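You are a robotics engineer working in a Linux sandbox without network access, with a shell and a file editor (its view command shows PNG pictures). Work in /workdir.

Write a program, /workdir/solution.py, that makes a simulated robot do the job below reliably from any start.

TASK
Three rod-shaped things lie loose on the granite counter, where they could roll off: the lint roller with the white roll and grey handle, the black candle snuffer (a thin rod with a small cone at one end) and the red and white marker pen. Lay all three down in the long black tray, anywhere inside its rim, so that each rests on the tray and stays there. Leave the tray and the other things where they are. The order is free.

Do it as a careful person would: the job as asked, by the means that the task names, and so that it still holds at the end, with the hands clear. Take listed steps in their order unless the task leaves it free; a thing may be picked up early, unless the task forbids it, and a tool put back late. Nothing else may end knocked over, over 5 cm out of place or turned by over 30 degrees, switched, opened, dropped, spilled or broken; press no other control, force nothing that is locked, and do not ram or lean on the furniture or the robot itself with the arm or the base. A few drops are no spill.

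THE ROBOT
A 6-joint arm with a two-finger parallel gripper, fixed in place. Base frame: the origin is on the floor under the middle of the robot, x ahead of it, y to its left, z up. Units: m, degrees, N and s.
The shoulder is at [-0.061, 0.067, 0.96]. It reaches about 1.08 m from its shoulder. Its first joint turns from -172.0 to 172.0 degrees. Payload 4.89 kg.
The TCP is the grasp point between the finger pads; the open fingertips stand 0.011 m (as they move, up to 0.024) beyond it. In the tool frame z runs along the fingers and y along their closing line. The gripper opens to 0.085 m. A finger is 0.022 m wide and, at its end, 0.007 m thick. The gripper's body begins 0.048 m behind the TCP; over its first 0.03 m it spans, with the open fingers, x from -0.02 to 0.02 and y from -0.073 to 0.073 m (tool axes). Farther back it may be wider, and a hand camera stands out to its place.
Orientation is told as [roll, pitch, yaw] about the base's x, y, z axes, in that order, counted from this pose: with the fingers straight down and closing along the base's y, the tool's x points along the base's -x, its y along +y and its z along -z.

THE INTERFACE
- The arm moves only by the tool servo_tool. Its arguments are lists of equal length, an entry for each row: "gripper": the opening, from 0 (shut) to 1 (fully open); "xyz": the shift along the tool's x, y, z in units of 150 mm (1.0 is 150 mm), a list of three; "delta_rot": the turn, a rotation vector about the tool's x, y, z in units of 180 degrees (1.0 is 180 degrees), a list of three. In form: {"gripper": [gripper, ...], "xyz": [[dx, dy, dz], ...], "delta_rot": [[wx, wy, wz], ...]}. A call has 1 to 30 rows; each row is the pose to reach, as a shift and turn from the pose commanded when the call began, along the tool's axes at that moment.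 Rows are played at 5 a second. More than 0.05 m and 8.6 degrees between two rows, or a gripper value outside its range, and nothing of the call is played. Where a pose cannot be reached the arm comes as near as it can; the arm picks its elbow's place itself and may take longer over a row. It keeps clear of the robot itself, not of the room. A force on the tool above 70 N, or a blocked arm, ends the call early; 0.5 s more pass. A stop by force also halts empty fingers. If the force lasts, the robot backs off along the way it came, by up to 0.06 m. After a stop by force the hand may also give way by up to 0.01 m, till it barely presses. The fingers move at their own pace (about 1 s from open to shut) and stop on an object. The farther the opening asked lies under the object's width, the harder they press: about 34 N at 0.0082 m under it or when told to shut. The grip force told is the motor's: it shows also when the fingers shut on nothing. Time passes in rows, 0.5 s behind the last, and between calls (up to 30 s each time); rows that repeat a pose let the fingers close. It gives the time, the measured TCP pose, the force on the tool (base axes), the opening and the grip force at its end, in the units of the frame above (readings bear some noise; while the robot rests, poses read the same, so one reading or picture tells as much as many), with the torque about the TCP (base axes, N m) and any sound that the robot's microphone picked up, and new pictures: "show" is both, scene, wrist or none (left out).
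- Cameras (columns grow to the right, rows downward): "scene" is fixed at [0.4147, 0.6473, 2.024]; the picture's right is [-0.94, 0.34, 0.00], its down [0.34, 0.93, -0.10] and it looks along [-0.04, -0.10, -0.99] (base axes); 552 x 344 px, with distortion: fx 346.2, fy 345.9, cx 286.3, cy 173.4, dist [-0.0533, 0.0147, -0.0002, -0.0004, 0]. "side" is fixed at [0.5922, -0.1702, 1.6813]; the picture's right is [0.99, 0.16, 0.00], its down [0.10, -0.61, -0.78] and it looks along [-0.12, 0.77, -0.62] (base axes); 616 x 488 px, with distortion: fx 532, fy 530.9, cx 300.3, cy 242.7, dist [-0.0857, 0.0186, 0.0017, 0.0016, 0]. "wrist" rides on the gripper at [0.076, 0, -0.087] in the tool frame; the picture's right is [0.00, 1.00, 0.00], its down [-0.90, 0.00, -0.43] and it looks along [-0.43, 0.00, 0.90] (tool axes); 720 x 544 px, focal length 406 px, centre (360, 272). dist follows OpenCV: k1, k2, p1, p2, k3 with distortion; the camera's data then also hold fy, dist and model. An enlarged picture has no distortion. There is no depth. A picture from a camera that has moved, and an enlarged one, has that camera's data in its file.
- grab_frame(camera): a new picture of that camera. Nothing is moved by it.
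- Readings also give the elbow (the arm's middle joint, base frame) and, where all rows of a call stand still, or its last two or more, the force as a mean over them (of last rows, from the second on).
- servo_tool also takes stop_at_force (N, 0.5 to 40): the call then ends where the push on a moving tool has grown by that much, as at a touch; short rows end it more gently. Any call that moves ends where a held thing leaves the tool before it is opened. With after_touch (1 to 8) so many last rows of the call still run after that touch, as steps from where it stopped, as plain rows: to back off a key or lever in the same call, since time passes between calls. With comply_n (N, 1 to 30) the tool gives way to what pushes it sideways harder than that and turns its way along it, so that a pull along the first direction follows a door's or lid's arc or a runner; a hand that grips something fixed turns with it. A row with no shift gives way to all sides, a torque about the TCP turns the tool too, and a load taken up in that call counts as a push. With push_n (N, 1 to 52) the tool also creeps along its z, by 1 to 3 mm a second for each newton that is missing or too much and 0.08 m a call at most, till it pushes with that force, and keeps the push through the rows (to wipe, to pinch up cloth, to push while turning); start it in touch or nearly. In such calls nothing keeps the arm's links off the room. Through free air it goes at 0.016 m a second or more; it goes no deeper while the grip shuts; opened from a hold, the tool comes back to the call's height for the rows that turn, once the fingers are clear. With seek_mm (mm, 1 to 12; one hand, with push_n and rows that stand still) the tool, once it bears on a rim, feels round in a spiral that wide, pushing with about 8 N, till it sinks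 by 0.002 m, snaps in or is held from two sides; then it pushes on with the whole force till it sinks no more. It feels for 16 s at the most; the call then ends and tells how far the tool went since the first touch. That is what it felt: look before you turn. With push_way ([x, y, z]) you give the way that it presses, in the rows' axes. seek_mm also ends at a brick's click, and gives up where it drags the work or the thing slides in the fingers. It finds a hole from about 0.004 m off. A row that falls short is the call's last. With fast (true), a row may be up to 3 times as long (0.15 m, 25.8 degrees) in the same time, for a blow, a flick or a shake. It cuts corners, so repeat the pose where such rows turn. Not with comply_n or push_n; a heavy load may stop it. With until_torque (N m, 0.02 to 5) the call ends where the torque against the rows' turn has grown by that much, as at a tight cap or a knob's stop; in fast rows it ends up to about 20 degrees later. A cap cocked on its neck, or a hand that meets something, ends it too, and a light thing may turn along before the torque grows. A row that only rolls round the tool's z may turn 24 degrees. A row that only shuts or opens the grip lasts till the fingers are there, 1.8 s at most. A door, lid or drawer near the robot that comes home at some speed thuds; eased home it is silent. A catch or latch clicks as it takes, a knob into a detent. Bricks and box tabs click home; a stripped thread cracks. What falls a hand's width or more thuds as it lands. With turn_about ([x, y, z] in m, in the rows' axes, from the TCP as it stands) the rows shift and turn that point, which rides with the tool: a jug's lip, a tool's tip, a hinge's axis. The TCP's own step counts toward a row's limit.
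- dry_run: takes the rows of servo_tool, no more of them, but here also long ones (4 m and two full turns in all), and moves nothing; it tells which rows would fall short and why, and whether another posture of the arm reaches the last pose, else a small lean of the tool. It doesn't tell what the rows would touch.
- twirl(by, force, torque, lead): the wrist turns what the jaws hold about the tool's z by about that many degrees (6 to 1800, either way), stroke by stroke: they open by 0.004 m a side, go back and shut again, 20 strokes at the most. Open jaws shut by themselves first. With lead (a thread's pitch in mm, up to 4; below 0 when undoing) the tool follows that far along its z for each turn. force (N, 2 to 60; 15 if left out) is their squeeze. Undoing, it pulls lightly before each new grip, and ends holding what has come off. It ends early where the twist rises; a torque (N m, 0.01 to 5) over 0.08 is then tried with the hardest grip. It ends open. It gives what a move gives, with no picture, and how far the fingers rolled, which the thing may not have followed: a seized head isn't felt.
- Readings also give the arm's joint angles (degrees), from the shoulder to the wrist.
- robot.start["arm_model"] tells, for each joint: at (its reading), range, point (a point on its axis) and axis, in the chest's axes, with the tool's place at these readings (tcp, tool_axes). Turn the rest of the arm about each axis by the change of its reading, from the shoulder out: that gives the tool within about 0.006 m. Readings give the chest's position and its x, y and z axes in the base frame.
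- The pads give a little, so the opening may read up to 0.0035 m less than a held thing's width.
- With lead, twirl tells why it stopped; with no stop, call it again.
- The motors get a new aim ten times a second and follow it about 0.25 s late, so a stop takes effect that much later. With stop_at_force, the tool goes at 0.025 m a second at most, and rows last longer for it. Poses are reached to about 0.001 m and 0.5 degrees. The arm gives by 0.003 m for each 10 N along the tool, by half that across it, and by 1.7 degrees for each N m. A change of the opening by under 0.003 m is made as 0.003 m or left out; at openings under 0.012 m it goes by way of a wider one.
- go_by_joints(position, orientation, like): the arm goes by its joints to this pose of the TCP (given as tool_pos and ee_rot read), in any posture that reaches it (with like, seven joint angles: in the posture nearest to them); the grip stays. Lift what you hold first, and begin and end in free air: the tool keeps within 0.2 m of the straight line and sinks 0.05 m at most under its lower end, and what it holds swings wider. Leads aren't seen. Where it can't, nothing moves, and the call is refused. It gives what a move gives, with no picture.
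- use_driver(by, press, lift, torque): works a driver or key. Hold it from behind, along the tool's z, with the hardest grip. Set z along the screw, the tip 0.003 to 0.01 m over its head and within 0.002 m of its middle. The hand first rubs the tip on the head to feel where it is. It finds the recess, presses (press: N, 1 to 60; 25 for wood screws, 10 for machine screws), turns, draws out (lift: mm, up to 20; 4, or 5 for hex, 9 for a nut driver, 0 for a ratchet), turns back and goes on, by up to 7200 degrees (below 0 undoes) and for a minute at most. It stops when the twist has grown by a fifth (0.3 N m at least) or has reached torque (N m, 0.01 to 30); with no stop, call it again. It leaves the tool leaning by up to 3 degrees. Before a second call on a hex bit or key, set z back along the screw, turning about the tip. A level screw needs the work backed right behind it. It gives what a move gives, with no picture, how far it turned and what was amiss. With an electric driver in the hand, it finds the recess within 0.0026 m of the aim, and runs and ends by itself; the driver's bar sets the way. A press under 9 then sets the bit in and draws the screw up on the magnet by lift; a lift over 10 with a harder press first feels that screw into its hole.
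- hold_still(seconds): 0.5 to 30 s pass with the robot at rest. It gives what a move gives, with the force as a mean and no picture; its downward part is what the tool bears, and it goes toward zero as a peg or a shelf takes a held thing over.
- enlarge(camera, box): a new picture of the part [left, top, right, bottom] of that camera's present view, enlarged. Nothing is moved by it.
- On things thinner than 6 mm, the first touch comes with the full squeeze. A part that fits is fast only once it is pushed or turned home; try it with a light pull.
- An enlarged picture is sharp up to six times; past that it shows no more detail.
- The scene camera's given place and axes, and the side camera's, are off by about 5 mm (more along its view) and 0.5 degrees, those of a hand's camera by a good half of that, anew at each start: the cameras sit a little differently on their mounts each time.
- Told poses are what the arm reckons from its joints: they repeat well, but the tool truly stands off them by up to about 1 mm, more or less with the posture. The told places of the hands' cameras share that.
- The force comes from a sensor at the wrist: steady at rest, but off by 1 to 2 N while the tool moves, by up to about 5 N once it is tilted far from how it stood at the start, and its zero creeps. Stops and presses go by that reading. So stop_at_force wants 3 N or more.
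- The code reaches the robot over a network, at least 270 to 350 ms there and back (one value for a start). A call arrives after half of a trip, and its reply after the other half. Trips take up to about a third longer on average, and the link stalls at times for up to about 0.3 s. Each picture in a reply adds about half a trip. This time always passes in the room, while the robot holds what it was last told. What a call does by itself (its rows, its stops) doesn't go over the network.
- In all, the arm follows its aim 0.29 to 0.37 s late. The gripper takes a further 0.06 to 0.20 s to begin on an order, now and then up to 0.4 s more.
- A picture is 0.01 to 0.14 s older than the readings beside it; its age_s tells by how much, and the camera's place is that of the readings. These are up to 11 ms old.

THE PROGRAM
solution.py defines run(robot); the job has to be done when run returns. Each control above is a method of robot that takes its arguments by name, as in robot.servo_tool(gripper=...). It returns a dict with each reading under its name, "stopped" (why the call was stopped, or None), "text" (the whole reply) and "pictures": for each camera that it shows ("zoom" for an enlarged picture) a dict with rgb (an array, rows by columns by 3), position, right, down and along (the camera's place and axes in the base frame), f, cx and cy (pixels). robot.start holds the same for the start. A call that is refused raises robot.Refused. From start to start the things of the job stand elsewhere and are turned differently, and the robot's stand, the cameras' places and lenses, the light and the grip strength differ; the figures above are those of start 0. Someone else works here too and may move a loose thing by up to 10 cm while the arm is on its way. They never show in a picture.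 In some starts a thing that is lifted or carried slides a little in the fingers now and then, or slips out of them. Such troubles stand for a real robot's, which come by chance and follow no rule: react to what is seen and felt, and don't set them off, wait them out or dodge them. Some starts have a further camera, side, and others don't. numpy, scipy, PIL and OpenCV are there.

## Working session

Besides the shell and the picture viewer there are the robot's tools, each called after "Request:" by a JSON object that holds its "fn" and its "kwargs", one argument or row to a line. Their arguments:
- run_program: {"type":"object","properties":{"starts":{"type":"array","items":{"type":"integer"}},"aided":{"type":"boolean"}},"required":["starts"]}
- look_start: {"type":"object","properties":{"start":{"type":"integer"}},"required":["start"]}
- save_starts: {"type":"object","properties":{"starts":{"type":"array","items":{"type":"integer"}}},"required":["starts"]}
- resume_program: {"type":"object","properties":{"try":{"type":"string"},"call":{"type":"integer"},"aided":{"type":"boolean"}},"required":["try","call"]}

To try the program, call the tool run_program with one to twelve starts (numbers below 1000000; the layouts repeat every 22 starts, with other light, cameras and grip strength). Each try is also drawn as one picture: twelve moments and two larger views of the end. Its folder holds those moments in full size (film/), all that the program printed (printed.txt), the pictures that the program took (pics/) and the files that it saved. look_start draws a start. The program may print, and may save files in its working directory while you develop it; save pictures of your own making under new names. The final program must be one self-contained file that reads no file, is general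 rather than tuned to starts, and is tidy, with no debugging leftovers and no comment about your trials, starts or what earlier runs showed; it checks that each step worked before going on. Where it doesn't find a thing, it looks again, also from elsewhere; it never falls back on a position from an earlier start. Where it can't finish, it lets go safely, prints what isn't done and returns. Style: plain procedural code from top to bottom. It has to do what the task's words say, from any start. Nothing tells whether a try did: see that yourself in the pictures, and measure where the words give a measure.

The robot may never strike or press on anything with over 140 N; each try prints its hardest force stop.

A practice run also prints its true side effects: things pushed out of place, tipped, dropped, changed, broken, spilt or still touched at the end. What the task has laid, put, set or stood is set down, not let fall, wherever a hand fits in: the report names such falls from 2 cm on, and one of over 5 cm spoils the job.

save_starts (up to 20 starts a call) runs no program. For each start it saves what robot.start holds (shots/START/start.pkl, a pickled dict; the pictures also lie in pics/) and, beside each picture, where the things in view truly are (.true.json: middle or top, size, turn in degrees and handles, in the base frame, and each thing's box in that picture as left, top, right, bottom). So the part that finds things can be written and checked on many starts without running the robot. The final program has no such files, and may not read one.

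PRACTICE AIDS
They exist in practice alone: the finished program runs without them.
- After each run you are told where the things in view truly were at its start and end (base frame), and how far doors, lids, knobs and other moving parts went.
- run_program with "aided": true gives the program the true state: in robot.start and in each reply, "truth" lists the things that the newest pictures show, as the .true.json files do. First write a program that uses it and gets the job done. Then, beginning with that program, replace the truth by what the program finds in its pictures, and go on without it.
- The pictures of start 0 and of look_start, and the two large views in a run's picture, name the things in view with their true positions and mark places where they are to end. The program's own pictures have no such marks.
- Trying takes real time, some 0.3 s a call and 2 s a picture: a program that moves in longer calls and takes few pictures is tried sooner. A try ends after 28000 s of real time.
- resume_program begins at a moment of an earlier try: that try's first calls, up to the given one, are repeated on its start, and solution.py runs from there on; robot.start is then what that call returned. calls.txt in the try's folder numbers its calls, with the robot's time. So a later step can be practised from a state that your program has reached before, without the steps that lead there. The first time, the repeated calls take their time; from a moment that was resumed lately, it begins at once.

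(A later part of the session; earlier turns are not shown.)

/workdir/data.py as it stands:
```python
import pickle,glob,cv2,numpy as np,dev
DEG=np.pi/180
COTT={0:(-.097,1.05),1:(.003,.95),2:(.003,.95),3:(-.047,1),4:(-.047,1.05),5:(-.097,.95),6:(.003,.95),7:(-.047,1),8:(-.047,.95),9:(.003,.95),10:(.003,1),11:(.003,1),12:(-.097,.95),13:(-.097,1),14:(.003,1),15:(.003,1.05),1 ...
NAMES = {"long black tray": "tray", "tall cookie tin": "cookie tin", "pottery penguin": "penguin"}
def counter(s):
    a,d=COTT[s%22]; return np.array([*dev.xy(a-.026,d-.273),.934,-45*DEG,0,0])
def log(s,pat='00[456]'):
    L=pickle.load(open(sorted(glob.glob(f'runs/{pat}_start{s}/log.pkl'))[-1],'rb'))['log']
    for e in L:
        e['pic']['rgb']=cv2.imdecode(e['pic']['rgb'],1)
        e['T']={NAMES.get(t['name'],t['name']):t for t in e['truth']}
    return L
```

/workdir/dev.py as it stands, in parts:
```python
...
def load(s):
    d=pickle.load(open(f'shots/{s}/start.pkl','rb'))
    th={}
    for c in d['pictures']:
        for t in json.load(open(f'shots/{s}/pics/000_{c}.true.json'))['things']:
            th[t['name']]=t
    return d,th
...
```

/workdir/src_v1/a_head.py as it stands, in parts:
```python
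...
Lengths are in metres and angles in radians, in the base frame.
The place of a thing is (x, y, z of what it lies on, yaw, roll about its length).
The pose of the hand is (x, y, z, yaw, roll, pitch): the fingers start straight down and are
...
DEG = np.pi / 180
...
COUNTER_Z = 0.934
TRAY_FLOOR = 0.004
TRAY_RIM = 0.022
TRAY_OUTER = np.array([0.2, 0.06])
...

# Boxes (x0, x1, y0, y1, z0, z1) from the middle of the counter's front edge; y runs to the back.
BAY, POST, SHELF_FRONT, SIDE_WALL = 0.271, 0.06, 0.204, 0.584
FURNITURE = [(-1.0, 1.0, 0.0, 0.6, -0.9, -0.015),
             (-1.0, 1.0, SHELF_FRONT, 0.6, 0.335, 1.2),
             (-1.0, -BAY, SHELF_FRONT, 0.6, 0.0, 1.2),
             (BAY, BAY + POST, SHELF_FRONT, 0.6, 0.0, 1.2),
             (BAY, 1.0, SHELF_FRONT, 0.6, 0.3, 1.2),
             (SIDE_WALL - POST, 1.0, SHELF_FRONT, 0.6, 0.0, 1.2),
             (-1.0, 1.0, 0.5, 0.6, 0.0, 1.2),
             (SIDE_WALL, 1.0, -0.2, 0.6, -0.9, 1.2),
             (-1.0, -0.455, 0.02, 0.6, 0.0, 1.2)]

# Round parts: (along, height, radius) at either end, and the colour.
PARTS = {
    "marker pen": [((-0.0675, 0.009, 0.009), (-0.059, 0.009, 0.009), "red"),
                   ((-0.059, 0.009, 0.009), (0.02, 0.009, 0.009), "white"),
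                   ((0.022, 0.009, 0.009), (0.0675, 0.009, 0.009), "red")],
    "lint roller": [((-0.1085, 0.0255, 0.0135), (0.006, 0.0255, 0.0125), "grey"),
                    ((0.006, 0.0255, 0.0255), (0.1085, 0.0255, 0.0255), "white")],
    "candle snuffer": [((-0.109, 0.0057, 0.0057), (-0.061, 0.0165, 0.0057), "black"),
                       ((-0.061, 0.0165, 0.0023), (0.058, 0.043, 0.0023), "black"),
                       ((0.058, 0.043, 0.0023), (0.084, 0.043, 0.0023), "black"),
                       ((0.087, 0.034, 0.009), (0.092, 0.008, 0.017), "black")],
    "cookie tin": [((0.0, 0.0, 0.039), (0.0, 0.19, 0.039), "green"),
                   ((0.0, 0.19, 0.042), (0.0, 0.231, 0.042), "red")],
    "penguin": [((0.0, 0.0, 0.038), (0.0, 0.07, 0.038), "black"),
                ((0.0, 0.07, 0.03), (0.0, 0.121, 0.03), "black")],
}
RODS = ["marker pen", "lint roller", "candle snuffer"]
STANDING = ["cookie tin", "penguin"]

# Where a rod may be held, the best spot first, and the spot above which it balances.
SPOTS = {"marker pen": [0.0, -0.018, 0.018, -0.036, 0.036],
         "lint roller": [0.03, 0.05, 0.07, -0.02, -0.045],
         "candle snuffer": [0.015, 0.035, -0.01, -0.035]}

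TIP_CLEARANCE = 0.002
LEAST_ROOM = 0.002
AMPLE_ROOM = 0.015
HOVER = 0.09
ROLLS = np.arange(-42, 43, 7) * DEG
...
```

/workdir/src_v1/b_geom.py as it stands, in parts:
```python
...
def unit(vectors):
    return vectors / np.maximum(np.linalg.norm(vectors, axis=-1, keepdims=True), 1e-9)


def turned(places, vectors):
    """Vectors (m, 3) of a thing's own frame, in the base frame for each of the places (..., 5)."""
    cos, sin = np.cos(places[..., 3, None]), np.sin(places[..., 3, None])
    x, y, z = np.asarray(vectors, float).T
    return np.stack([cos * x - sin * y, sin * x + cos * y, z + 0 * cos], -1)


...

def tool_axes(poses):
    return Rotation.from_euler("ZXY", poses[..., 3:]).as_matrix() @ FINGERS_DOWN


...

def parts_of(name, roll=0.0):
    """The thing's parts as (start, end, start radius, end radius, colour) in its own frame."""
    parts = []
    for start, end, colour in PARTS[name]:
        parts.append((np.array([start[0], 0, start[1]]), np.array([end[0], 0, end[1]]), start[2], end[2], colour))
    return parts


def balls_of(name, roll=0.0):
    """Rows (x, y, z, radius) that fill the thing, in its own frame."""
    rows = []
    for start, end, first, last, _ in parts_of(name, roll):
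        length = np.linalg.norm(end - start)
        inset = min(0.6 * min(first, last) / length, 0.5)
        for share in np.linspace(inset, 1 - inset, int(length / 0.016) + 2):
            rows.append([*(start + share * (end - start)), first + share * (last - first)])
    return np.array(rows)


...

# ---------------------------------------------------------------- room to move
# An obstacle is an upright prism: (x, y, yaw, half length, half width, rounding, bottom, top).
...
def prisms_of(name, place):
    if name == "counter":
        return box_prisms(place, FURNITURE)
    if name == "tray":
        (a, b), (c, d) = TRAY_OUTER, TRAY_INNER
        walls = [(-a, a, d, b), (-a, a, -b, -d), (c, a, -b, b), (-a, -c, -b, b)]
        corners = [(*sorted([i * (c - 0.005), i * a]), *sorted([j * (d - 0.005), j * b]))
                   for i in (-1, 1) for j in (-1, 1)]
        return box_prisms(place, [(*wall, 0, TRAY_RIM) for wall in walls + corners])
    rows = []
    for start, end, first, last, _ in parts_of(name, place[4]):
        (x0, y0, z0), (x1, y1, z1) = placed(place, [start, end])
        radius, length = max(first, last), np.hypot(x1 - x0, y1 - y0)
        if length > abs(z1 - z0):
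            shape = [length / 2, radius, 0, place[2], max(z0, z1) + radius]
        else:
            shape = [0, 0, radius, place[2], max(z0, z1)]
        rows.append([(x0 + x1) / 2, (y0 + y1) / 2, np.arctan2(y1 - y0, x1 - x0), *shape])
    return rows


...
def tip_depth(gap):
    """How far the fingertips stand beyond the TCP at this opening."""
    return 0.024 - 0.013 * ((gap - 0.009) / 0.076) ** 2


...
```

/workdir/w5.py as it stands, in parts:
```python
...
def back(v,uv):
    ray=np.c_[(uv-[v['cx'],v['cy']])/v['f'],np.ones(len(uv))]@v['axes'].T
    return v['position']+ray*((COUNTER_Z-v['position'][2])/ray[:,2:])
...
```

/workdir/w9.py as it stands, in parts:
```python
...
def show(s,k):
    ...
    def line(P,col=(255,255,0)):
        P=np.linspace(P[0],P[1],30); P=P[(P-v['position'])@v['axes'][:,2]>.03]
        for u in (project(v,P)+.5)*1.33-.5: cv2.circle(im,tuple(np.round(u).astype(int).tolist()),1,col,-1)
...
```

View /workdir/v/a.png

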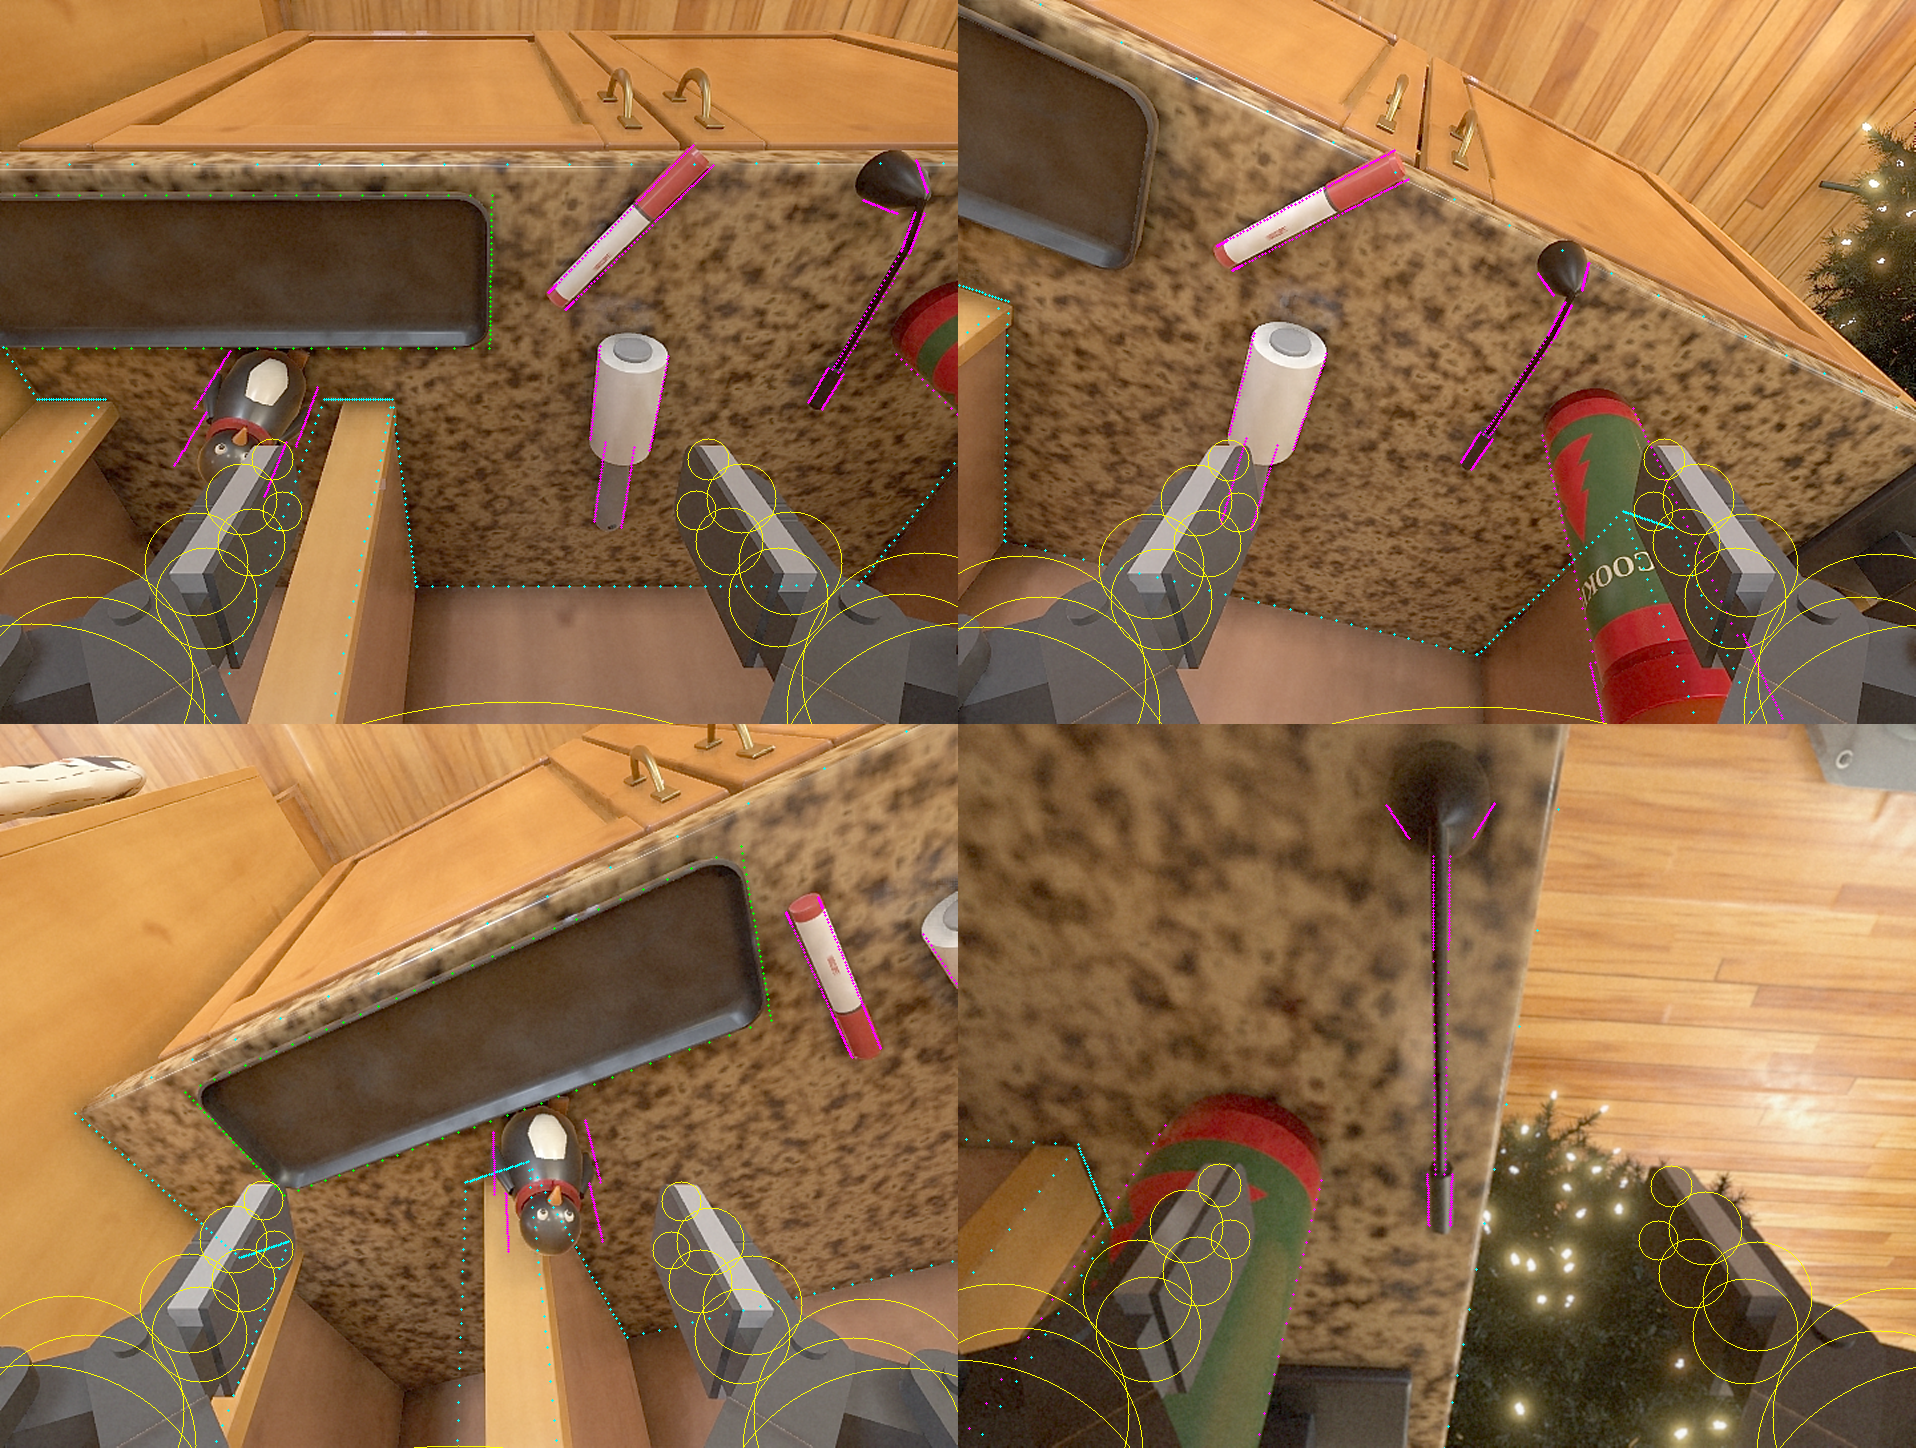

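```bash
cd /workdir && python - <<'E'
import re
h=open('src/a_head.py').read()
h=h.replace("The place of a thing is (x, y, z of what it lies on, yaw, roll about its length).","The place of a thing is (x, y, z, yaw, tilt, roll about its length).")
a=h.index("# Boxes (x0"); b=h.index("# Where a rod may be held")
h=h[:a]+'''# Boxes (x0, x1, y0, y1, z0, z1) from the middle of the counter's front edge; y runs to the back.
BAY, POST, SHELF_FRONT, BACK_WALL, SIDE_WALL = 0.271, 0.043, 0.204, 0.509, 0.584
FURNITURE = [(-1.0, 1.0, 0.0, 0.6, -0.9, -0.015),
             (-1.0, 1.0, SHELF_FRONT, 0.6, 0.335, 1.2),
             (-1.0, -BAY, SHELF_FRONT, 0.6, 0.0, 1.2),
             (BAY, BAY + 0.06, SHELF_FRONT, 0.6, 0.0, 1.2),
             (BAY, 1.0, SHELF_FRONT, 0.6, 0.3, 1.2),
             (SIDE_WALL - 0.07, 1.0, SHELF_FRONT, 0.6, 0.0, 1.2),
             (-1.0, 1.0, BACK_WALL, 0.6, 0.0, 1.2),
             (SIDE_WALL, 1.0, -0.27, 0.6, -0.9, 1.2),
             (-1.0, -0.455, 0.02, 0.6, 0.0, 1.2)]

# Round parts: (along, height, radius) at either end, and the colour.
PARTS = {
    "marker pen": [((-0.0675, 0.0, 0.0085), (-0.059, 0.0, 0.0085), "red"),
                   ((-0.059, 0.0, 0.0085), (0.02, 0.0, 0.0085), "white"),
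                   ((0.022, 0.0, 0.009), (0.0675, 0.0, 0.009), "red")],
    "lint roller": [((-0.1085, 0.0, 0.0135), (0.006, 0.0, 0.0125), "grey"),
                    ((0.006, 0.0, 0.0255), (0.1085, 0.0, 0.0255), "white")],
    "candle snuffer": [((-0.109, 0.0057, 0.005), (-0.061, 0.0165, 0.005), "black"),
                       ((-0.061, 0.0165, 0.0023), (0.058, 0.043, 0.0023), "black"),
                       ((0.058, 0.043, 0.0023), (0.086, 0.043, 0.0023), "black"),
                       ((0.089, 0.04, 0.005), (0.092, 0.003, 0.017), "black")],
    "cookie tin": [((0.0, 0.0, 0.039), (0.0, 0.022, 0.039), "red"),
                   ((0.0, 0.022, 0.039), (0.0, 0.165, 0.039), "green"),
                   ((0.0, 0.165, 0.04), (0.0, 0.231, 0.042), "red")],
    "penguin": [((0.0, 0.015, 0.028), (0.0, 0.06, 0.03), "glaze"),
                ((0.0, 0.075, 0.023), (0.0, 0.082, 0.023), "red"),
                ((0.0, 0.092, 0.021), (0.0, 0.108, 0.02), "glaze")],
}
RODS = ["marker pen", "lint roller", "candle snuffer"]
# The room that a standing thing takes up, as cylinders (radius, bottom, top).
STANDING = {"cookie tin": [(0.039, 0.0, 0.19), (0.042, 0.19, 0.231)],
            "penguin": [(0.038, 0.0, 0.07), (0.03, 0.07, 0.121)]}
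# The ways in which a rod rests on level ground: (height of its origin, tilt, roll).
RESTS = {"marker pen": [(0.009, 0.0, 0.0)],
         "lint roller": [(0.0255, 0.0, 0.0)],
         "candle snuffer": [(0.0, 0.0, 0.0), (0.011, -3 * DEG, 105 * DEG), (0.011, -3 * DEG, -105 * DEG)]}

# Middle and spread of (log green, log red/green, log green/blue), counted from the granite's.
GRANITE = np.array([3.85, 0.48, 0.7])
COLOURS = {"granite": ((0.1, 0.0, 0.0), (0.35, 0.1, 0.15)),
           "wood": ((0.9, 0.08, 0.2), (0.35, 0.1, 0.2)),
           "white": ((1.45, -0.39, -0.6), (0.3, 0.12, 0.15)),
           "grey": ((0.8, -0.37, -0.6), (0.35, 0.12, 0.15)),
           "glaze": ((0.1, -0.33, -0.52), (0.4, 0.12, 0.17)),
           "black": ((-0.7, -0.1, -0.25), (0.4, 0.2, 0.25)),
           "red": ((0.0, 0.7, -0.45), (0.6, 0.3, 0.3)),
           "green": ((0.0, -0.62, 0.0), (0.5, 0.15, 0.2))}

'''+h[b:]
open('src/a_head.py','w').write(h)

g=open('src/b_geom.py').read()
a=g.index("def turned("); b=g.index("def tool_axes")
g=g[:a]+'''def axes_of(places):
    return Rotation.from_euler("ZYX", places[..., 3:]).as_matrix()


def turned(places, vectors):
    """Vectors (m, 3) of a thing's own frame, in the base frame for the place or each of the places."""
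    return np.asarray(vectors, float) @ axes_of(places).swapaxes(-1, -2)


def placed(places, points):
    return places[..., None, :3] + turned(places, points)


def local(place, points):
    return (points - place[:3]) @ axes_of(place)


'''+g[b:]
a=g.index("def parts_of("); b=g.index("# ---------------------------------------------------------------- room")
g=g[:a]+'''def parts_of(name):
    """The thing's parts as (start, end, start radius, end radius, colour) in its own frame."""
    return [(np.array([start[0], 0, start[1]]), np.array([end[0], 0, end[1]]), start[2], end[2], colour)
            for start, end, colour in PARTS[name]]


def balls_of(name):
    """Rows (x, y, z, radius) that fill the thing, in its own frame."""
    rows = []
    for start, end, first, last, _ in parts_of(name):
        length = np.linalg.norm(end - start)
        inset = min(0.6 * min(first, last) / length, 0.5)
        for share in np.linspace(inset, 1 - min(0.6 * last / length, 0.5), int(length / 0.016) + 2):
            rows.append([*(start + share * (end - start)), first + share * (last - first)])
    return np.array(rows)


def axis_at(name, spot):
    """The point on the rod's axis at this spot, the axis' direction and the radius there."""
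    for start, end, first, last, _ in parts_of(name):
        if spot <= end[0]:
            share = (spot - start[0]) / (end[0] - start[0])
            return start + share * (end - start), unit(end - start), first + share * (last - first)


'''+g[b:]
g=g.replace('''    rows = []
    for start, end, first, last, _ in parts_of(name, place[4]):''','''    if name in STANDING:
        return [[*place[:2], 0, 0, 0, radius, COUNTER_Z + bottom, COUNTER_Z + top]
                for radius, bottom, top in STANDING[name]]
    rows = []
    for start, end, first, last, _ in parts_of(name):''').replace("0, place[2], max(z0, z1) + radius]","0, COUNTER_Z, max(z0, z1) + radius]").replace("radius, place[2], max(z0, z1)]","radius, COUNTER_Z, max(z0, z1) + first]")
open('src/b_geom.py','w').write(g)
E
cat > src/c_see.py <<'E'

# ---------------------------------------------------------------- seeing
# A view is a camera's place and lens with maps of its picture at several scales. The channels of
# a map are: the likelihood of each colour, the doubled direction of the edges, and what is unhidden.
# A probe is (point, direction, radius, channel): a spot on a thing where a colour or an edge shows.

EDGE = len(COLOURS)


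def camera_of(picture, mount=np.zeros(6)):
    """The picture's camera, corrected by the shift and turn with which it sits on its mount."""
    axes = np.array([picture["right"], picture["down"], picture["along"]]).T
    return {"position": picture["position"] + axes @ mount[:3],
            "axes": axes @ Rotation.from_rotvec(mount[3:]).as_matrix(),
            "f": picture["f"], "centre": np.array([picture["cx"], picture["cy"]])}


def project(camera, points):
    seen = (points - camera["position"]) @ camera["axes"]
    return seen[..., :2] / np.maximum(seen[..., 2:], 0.01) * camera["f"] + camera["centre"]


def onto_counter(camera, pixels):
    rays = np.c_[(pixels - camera["centre"]) / camera["f"], np.ones(len(pixels))] @ camera["axes"].T
    return camera["position"] + rays * (COUNTER_Z - camera["position"][2]) / rays[:, 2:]


def log_colours(picture):
    rgb = np.asarray(picture["rgb"], np.float32)
    if picture.get("dist") is not None:
        lens = [np.array([[picture["f"], 0, picture["cx"]], [0, fy, picture["cy"]], [0, 0, 1]])
                for fy in (picture["fy"], picture["f"])]
        rgb = cv2.undistort(rgb, lens[0], np.array(picture["dist"]), None, lens[1])
    return np.log(cv2.GaussianBlur(rgb, (0, 0), 0.9) + 4)


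def shades(logs):
    return np.stack([logs[..., 1], logs[..., 0] - logs[..., 1], logs[..., 1] - logs[..., 2]], -1)


def finger_mask(camera, pose, gap, shape):
    """One where the picture is clear of the fingers, else zero."""
    mask = np.ones(shape, np.float32)
    for side in (-1, 1):
        corners = [[x, side * (gap / 2 + out), z] for x in (-0.014, 0.014)
                   for out, z in ((-0.001, tip_depth(gap) + 0.002), (0.011, tip_depth(gap)), (-0.001, -0.07), (0.06, -0.06))]
        pixels = project(camera, pose[:3] + corners @ tool_axes(pose).T)
        cv2.fillConvexPoly(mask, cv2.convexHull(pixels.astype(np.int32)), 0)
    return mask


def view_of(picture, granite, mount=np.zeros(6)):
    camera, logs = camera_of(picture, mount), log_colours(picture)
    shade = shades(logs) - granite.astype(np.float32)
    odds = np.stack([np.exp(-0.5 * (((shade - np.float32(middle)) / np.float32(spread)) ** 2).sum(-1))
                     for middle, spread in COLOURS.values()], -1)
    dx, dy = (cv2.Sobel(logs, cv2.CV_32F, *order, scale=1 / 8) for order in ((1, 0), (0, 1)))
    thin = cv2.Canny((1000 * dx).astype(np.int16), (1000 * dy).astype(np.int16), 15, 15, L2gradient=True) > 0
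    xx, xy, yy = (dx * dx).mean(-1), (dx * dy).mean(-1), (dy * dy).mean(-1)
    edges = np.stack([yy - xx, -2 * xy], -1) * (thin / (xx + yy + 0.04 ** 2))[..., None]
    clear = np.ones(thin.shape, np.float32)
    if "pose" in picture:
        clear = finger_mask(camera, picture["pose"], picture["gap"], thin.shape)
    level = np.dstack([odds / (odds.sum(-1, keepdims=True) + 0.005), edges, np.ones_like(clear)]) * clear[..., None]
    maps = []
    for scale in range(5):
        maps.append(cv2.GaussianBlur(level, (0, 0), 1.0))
        maps[-1][..., EDGE:EDGE + 2] *= 2.5 * 1.6 ** scale
        maps[-1][[0, -1]], maps[-1][:, [0, -1]] = 0, 0
        level = cv2.pyrDown(level)
    return dict(camera, maps=maps)


def line_probes(start, end, shows, spacing, radii=(0, 0)):
    start, end = np.array(start, float), np.array(end, float)
    count = int(np.linalg.norm(end - start) / spacing) + 1
    channel = EDGE if shows == "edge" else list(COLOURS).index(shows)
    return [[*(start + share * (end - start)), *unit(end - start), radii[0] + share * (radii[1] - radii[0]), channel]
            for share in (np.arange(count) + 0.5) / count]


def ring_probes(centre, axis, radius, spacing):
    """Probes round the end of a part; of a lying part only the upper side shows."""
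    across = np.array([0.0, 1.0, 0.0])
    third = np.cross(axis, across)
    reach = np.pi if abs(axis[2]) > 0.7 else 0.3 * np.pi
    count = int(2 * reach * radius / spacing) + 1
    return [[*(centre + radius * (np.cos(angle) * third + np.sin(angle) * across)),
             *(np.cos(angle) * across - np.sin(angle) * third), 0, EDGE]
            for angle in reach * ((2 * np.arange(count) + 1) / count - 1)]


def probes_of(name, spacing):
    probes = []
    if name == "counter":
        probes += line_probes((-0.5, 0, 0), (SIDE_WALL, 0, 0), "edge", 6 * spacing)
        probes += line_probes((SIDE_WALL, 0, 0), (SIDE_WALL, SHELF_FRONT, 0), "edge", 2 * spacing)
        probes += line_probes((-BAY, BACK_WALL, 0), (BAY, BACK_WALL, 0), "edge", 6 * spacing)
        probes += line_probes((SIDE_WALL, 0, 0.03), (SIDE_WALL, SHELF_FRONT, 0.03), "wood", 4 * spacing)
        probes += line_probes((-0.5, 0.03, -0.1), (SIDE_WALL, 0.03, -0.1), "wood", 8 * spacing)
        for y in (0.015, 0.18, 0.35, 0.48):
            probes += line_probes((-BAY + 0.015, y, 0), (BAY - 0.015, y, 0), "granite", 8 * spacing)
        for side in (-1, 1):
            inner, outer = side * BAY, side * (BAY + POST)
            probes += line_probes((inner, SHELF_FRONT, 0), (inner, BACK_WALL, 0), "edge", 3 * spacing)
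            probes += line_probes((inner, SHELF_FRONT, 0), (outer, SHELF_FRONT, 0), "edge", spacing)
            for x, shows in ((inner, "edge"), ((inner + outer) / 2, "wood"), (outer, "edge")):
                probes += line_probes((x, SHELF_FRONT, 0), (x, SHELF_FRONT, 0.25), shows, 3 * spacing)
    elif name == "tray":
        length, width = TRAY_OUTER - 0.001
        for side in (-1, 1):
            for shows, out, z in (("edge", 0, TRAY_RIM), ("black", -0.025, TRAY_FLOOR), ("granite", 0.015, 0)):
                x, y = length + out, width + out
                probes += line_probes((0.02 - x, side * y, z), (x - 0.02, side * y, z), shows, 3 * spacing)
                probes += line_probes((side * x, 0.02 - y, z), (side * x, y - 0.02, z), shows, spacing)
    else:
        for start, end, first, last, colour in parts_of(name):
            for shows, share in (("edge", -1), ("edge", 1), (colour, -0.5), (colour, 0.5)):
                probes += line_probes(start, end, shows, spacing, (share * first, share * last))
            for centre, radius in ((start, first), (end, last)):
                probes += ring_probes(centre, unit(end - start), radius, spacing / 2) if radius > 0.004 else []
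    return np.array(probes, np.float32)


def likeness(probes, places, views, blur):
    """How well the probes match the views at each of the places: about 0 by chance and 1 at best."""
    edge, channel = probes[:, 7] == EDGE, probes[:, 7].astype(int)
    axes = axes_of(places).astype(np.float32)
    found, seen = np.zeros((2, len(places), len(probes)), np.float32)
    for view in views:
        turn = np.float32(view["axes"].T) @ axes
        origin = np.float32((places[:, :3] - view["position"]) @ view["axes"])
        x, y, z = (turn @ probes[:, :3].T + origin[..., None]).transpose(1, 0, 2)
        a, b, c = (turn @ probes[:, 3:6].T).transpose(1, 0, 2)
        u, v, w = b * z - c * y, c * x - a * z, a * y - b * x
        out = probes[:, 6] / np.sqrt(u * u + v * v + w * w + 1e-12)
        pixel = np.median(np.linalg.norm(origin[::1 + len(origin) // 50], axis=1)) / view["f"]
        scale = int(np.clip(round(np.log2(blur / pixel)), 0, len(view["maps"]) - 1))
        maps = view["maps"][scale]
        zoom = np.float32(view["f"] / 2 ** scale) / np.maximum(z + out * w, 0.001)
        column, row = np.float32(view["centre"] / 2 ** scale + 0.5)
        column = np.clip((x + out * u) * zoom + column, 0, maps.shape[1] - 1).astype(np.int32)
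        row = np.clip((y + out * v) * zoom + row, 0, maps.shape[0] - 1).astype(np.int32)
        at, maps = (row * maps.shape[1] + column) * maps.shape[2], maps.ravel()
        value = maps[at + channel]
        along = (value * (v * v - u * u) - maps[at + EDGE + 1] * 2 * u * v) / (u * u + v * v + 1e-12)
        found += np.where(edge, np.minimum(along, 1), value)
        seen += maps[at + EDGE + 2]
    return [found[:, kind].sum(1) / (seen[:, kind].sum(1) + 0.3 * kind.sum()) for kind in (edge, ~edge)]
E
cat > t_see.py <<'E'
exec(''.join(open(f'src/{f}.py').read() for f in ('a_head','b_geom','c_see')))
import data,pickle,time
np.set_printoptions(precision=3,suppress=True,linewidth=200)
C=pickle.load(open('v/cal.pkl','rb'))
def true_place(n,t):
    lvl=.934 if n not in RODS or t['centre'][2]<{'marker pen':.945,'lint roller':.962,'candle snuffer':.958}[n] else .938
    return np.array([*t['centre'][:2],lvl+(RESTS[n][0][0] if n in RESTS else 0),t['yaw']*DEG,0,0])
def mk(s,e): return view_of(dict(e['pic'],pose=e['pose'],gap=e['gap']),GRANITE,C[s])
def maps_picture(v,sc=0):
    m=v['maps'][sc]; pal=np.array([[30,70,110],[0,160,255],[255,255,255],[150,150,150],[200,100,0],[120,0,120],[0,0,255],[0,255,0]])
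    a=(m[...,:EDGE]@pal).clip(0,255).astype(np.uint8)
    h=np.stack([(np.arctan2(m[...,EDGE+1],m[...,EDGE])/np.pi+1)*90,np.full(m.shape[:2],255),np.minimum(np.hypot(m[...,EDGE],m[...,EDGE+1]),1)*255],-1).astype(np.uint8)
    return [cv2.resize(q,(640,484),interpolation=cv2.INTER_AREA if sc==0 else cv2.INTER_NEAREST) for q in (a,cv2.cvtColor(h,cv2.COLOR_HSV2BGR))]
E
cat > w10.py <<'E'
exec(open('t_see.py').read())
rows=[]
for s,k in ((12,1),(12,-2),(13,-3)):
    L=data.log(s); t=time.time(); v=mk(s,L[k]); print(time.time()-t)
    rows.append(np.hstack(maps_picture(v)+maps_picture(v,2)[1:]))
    for n,t in L[k]['T'].items():
        if n in PARTS or n=='tray': print(n,[np.ravel(likeness(probes_of(n,.01),true_place(n,t)[None],[v],b)) for b in (.001,.002,.004,.008)])
    print(np.ravel(likeness(probes_of('counter',.01),data.counter(s)[None],[v],.002)))
cv2.imwrite('v/a.png',np.vstack(rows))
E
python w10.py
```

```text
0.2546653747558594
candle snuffer [array([0.354, 0.379]), array([0.416, 0.351]), array([0.463, 0.29 ]), array([0.419, 0.217])]
lint roller [array([0.379, 0.569]), array([0.424, 0.56 ]), array([0.424, 0.517]), array([0.373, 0.424])]
marker pen [array([0.29 , 0.613]), array([0.375, 0.577]), array([0.346, 0.505]), array([0.201, 0.351])]
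cookie tin [array([0.086, 0.2  ]), array([0.118, 0.226]), array([0.155, 0.229]), array([0.161, 0.269])]
penguin [array([0., 0.]), array([0., 0.]), array([0., 0.]), array([0., 0.])]
[0.346 0.281]
0.16725373268127441
candle snuffer [array([0.359, 0.428]), array([0.409, 0.438]), array([0.435, 0.445]), array([0.435, 0.416])]
lint roller [array([0.211, 0.491]), array([0.351, 0.493]), array([0.436, 0.478]), array([0.433, 0.418])]
marker pen [array([0.358, 0.603]), array([0.365, 0.589]), array([0.33, 0.52]), array([0.23, 0.37])]
tray [array([0.335, 0.298]), array([0.483, 0.304]), array([0.579, 0.307]), array([0.612, 0.314])]
penguin [array([0.103, 0.434]), array([0.169, 0.405]), array([0.183, 0.326]), array([0.146, 0.234])]
[0.213 0.293]
0.15452027320861816
candle snuffer [array([0.301, 0.505]), array([0.364, 0.525]), array([0.455, 0.567]), array([0.48 , 0.602])]
lint roller [array([0.16 , 0.245]), array([0.213, 0.236]), array([0.244, 0.224]), array([0.311, 0.187])]
marker pen [array([0.261, 0.354]), array([0.341, 0.36 ]), array([0.325, 0.343]), array([0.179, 0.281])]
penguin [array([0.145, 0.109]), array([0.166, 0.121]), array([0.179, 0.114]), array([0.136, 0.145])]
tray [array([0.364, 0.309]), array([0.418, 0.303]), array([0.44 , 0.299]), array([0.447, 0.288])]
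[0.085 0.028]
```

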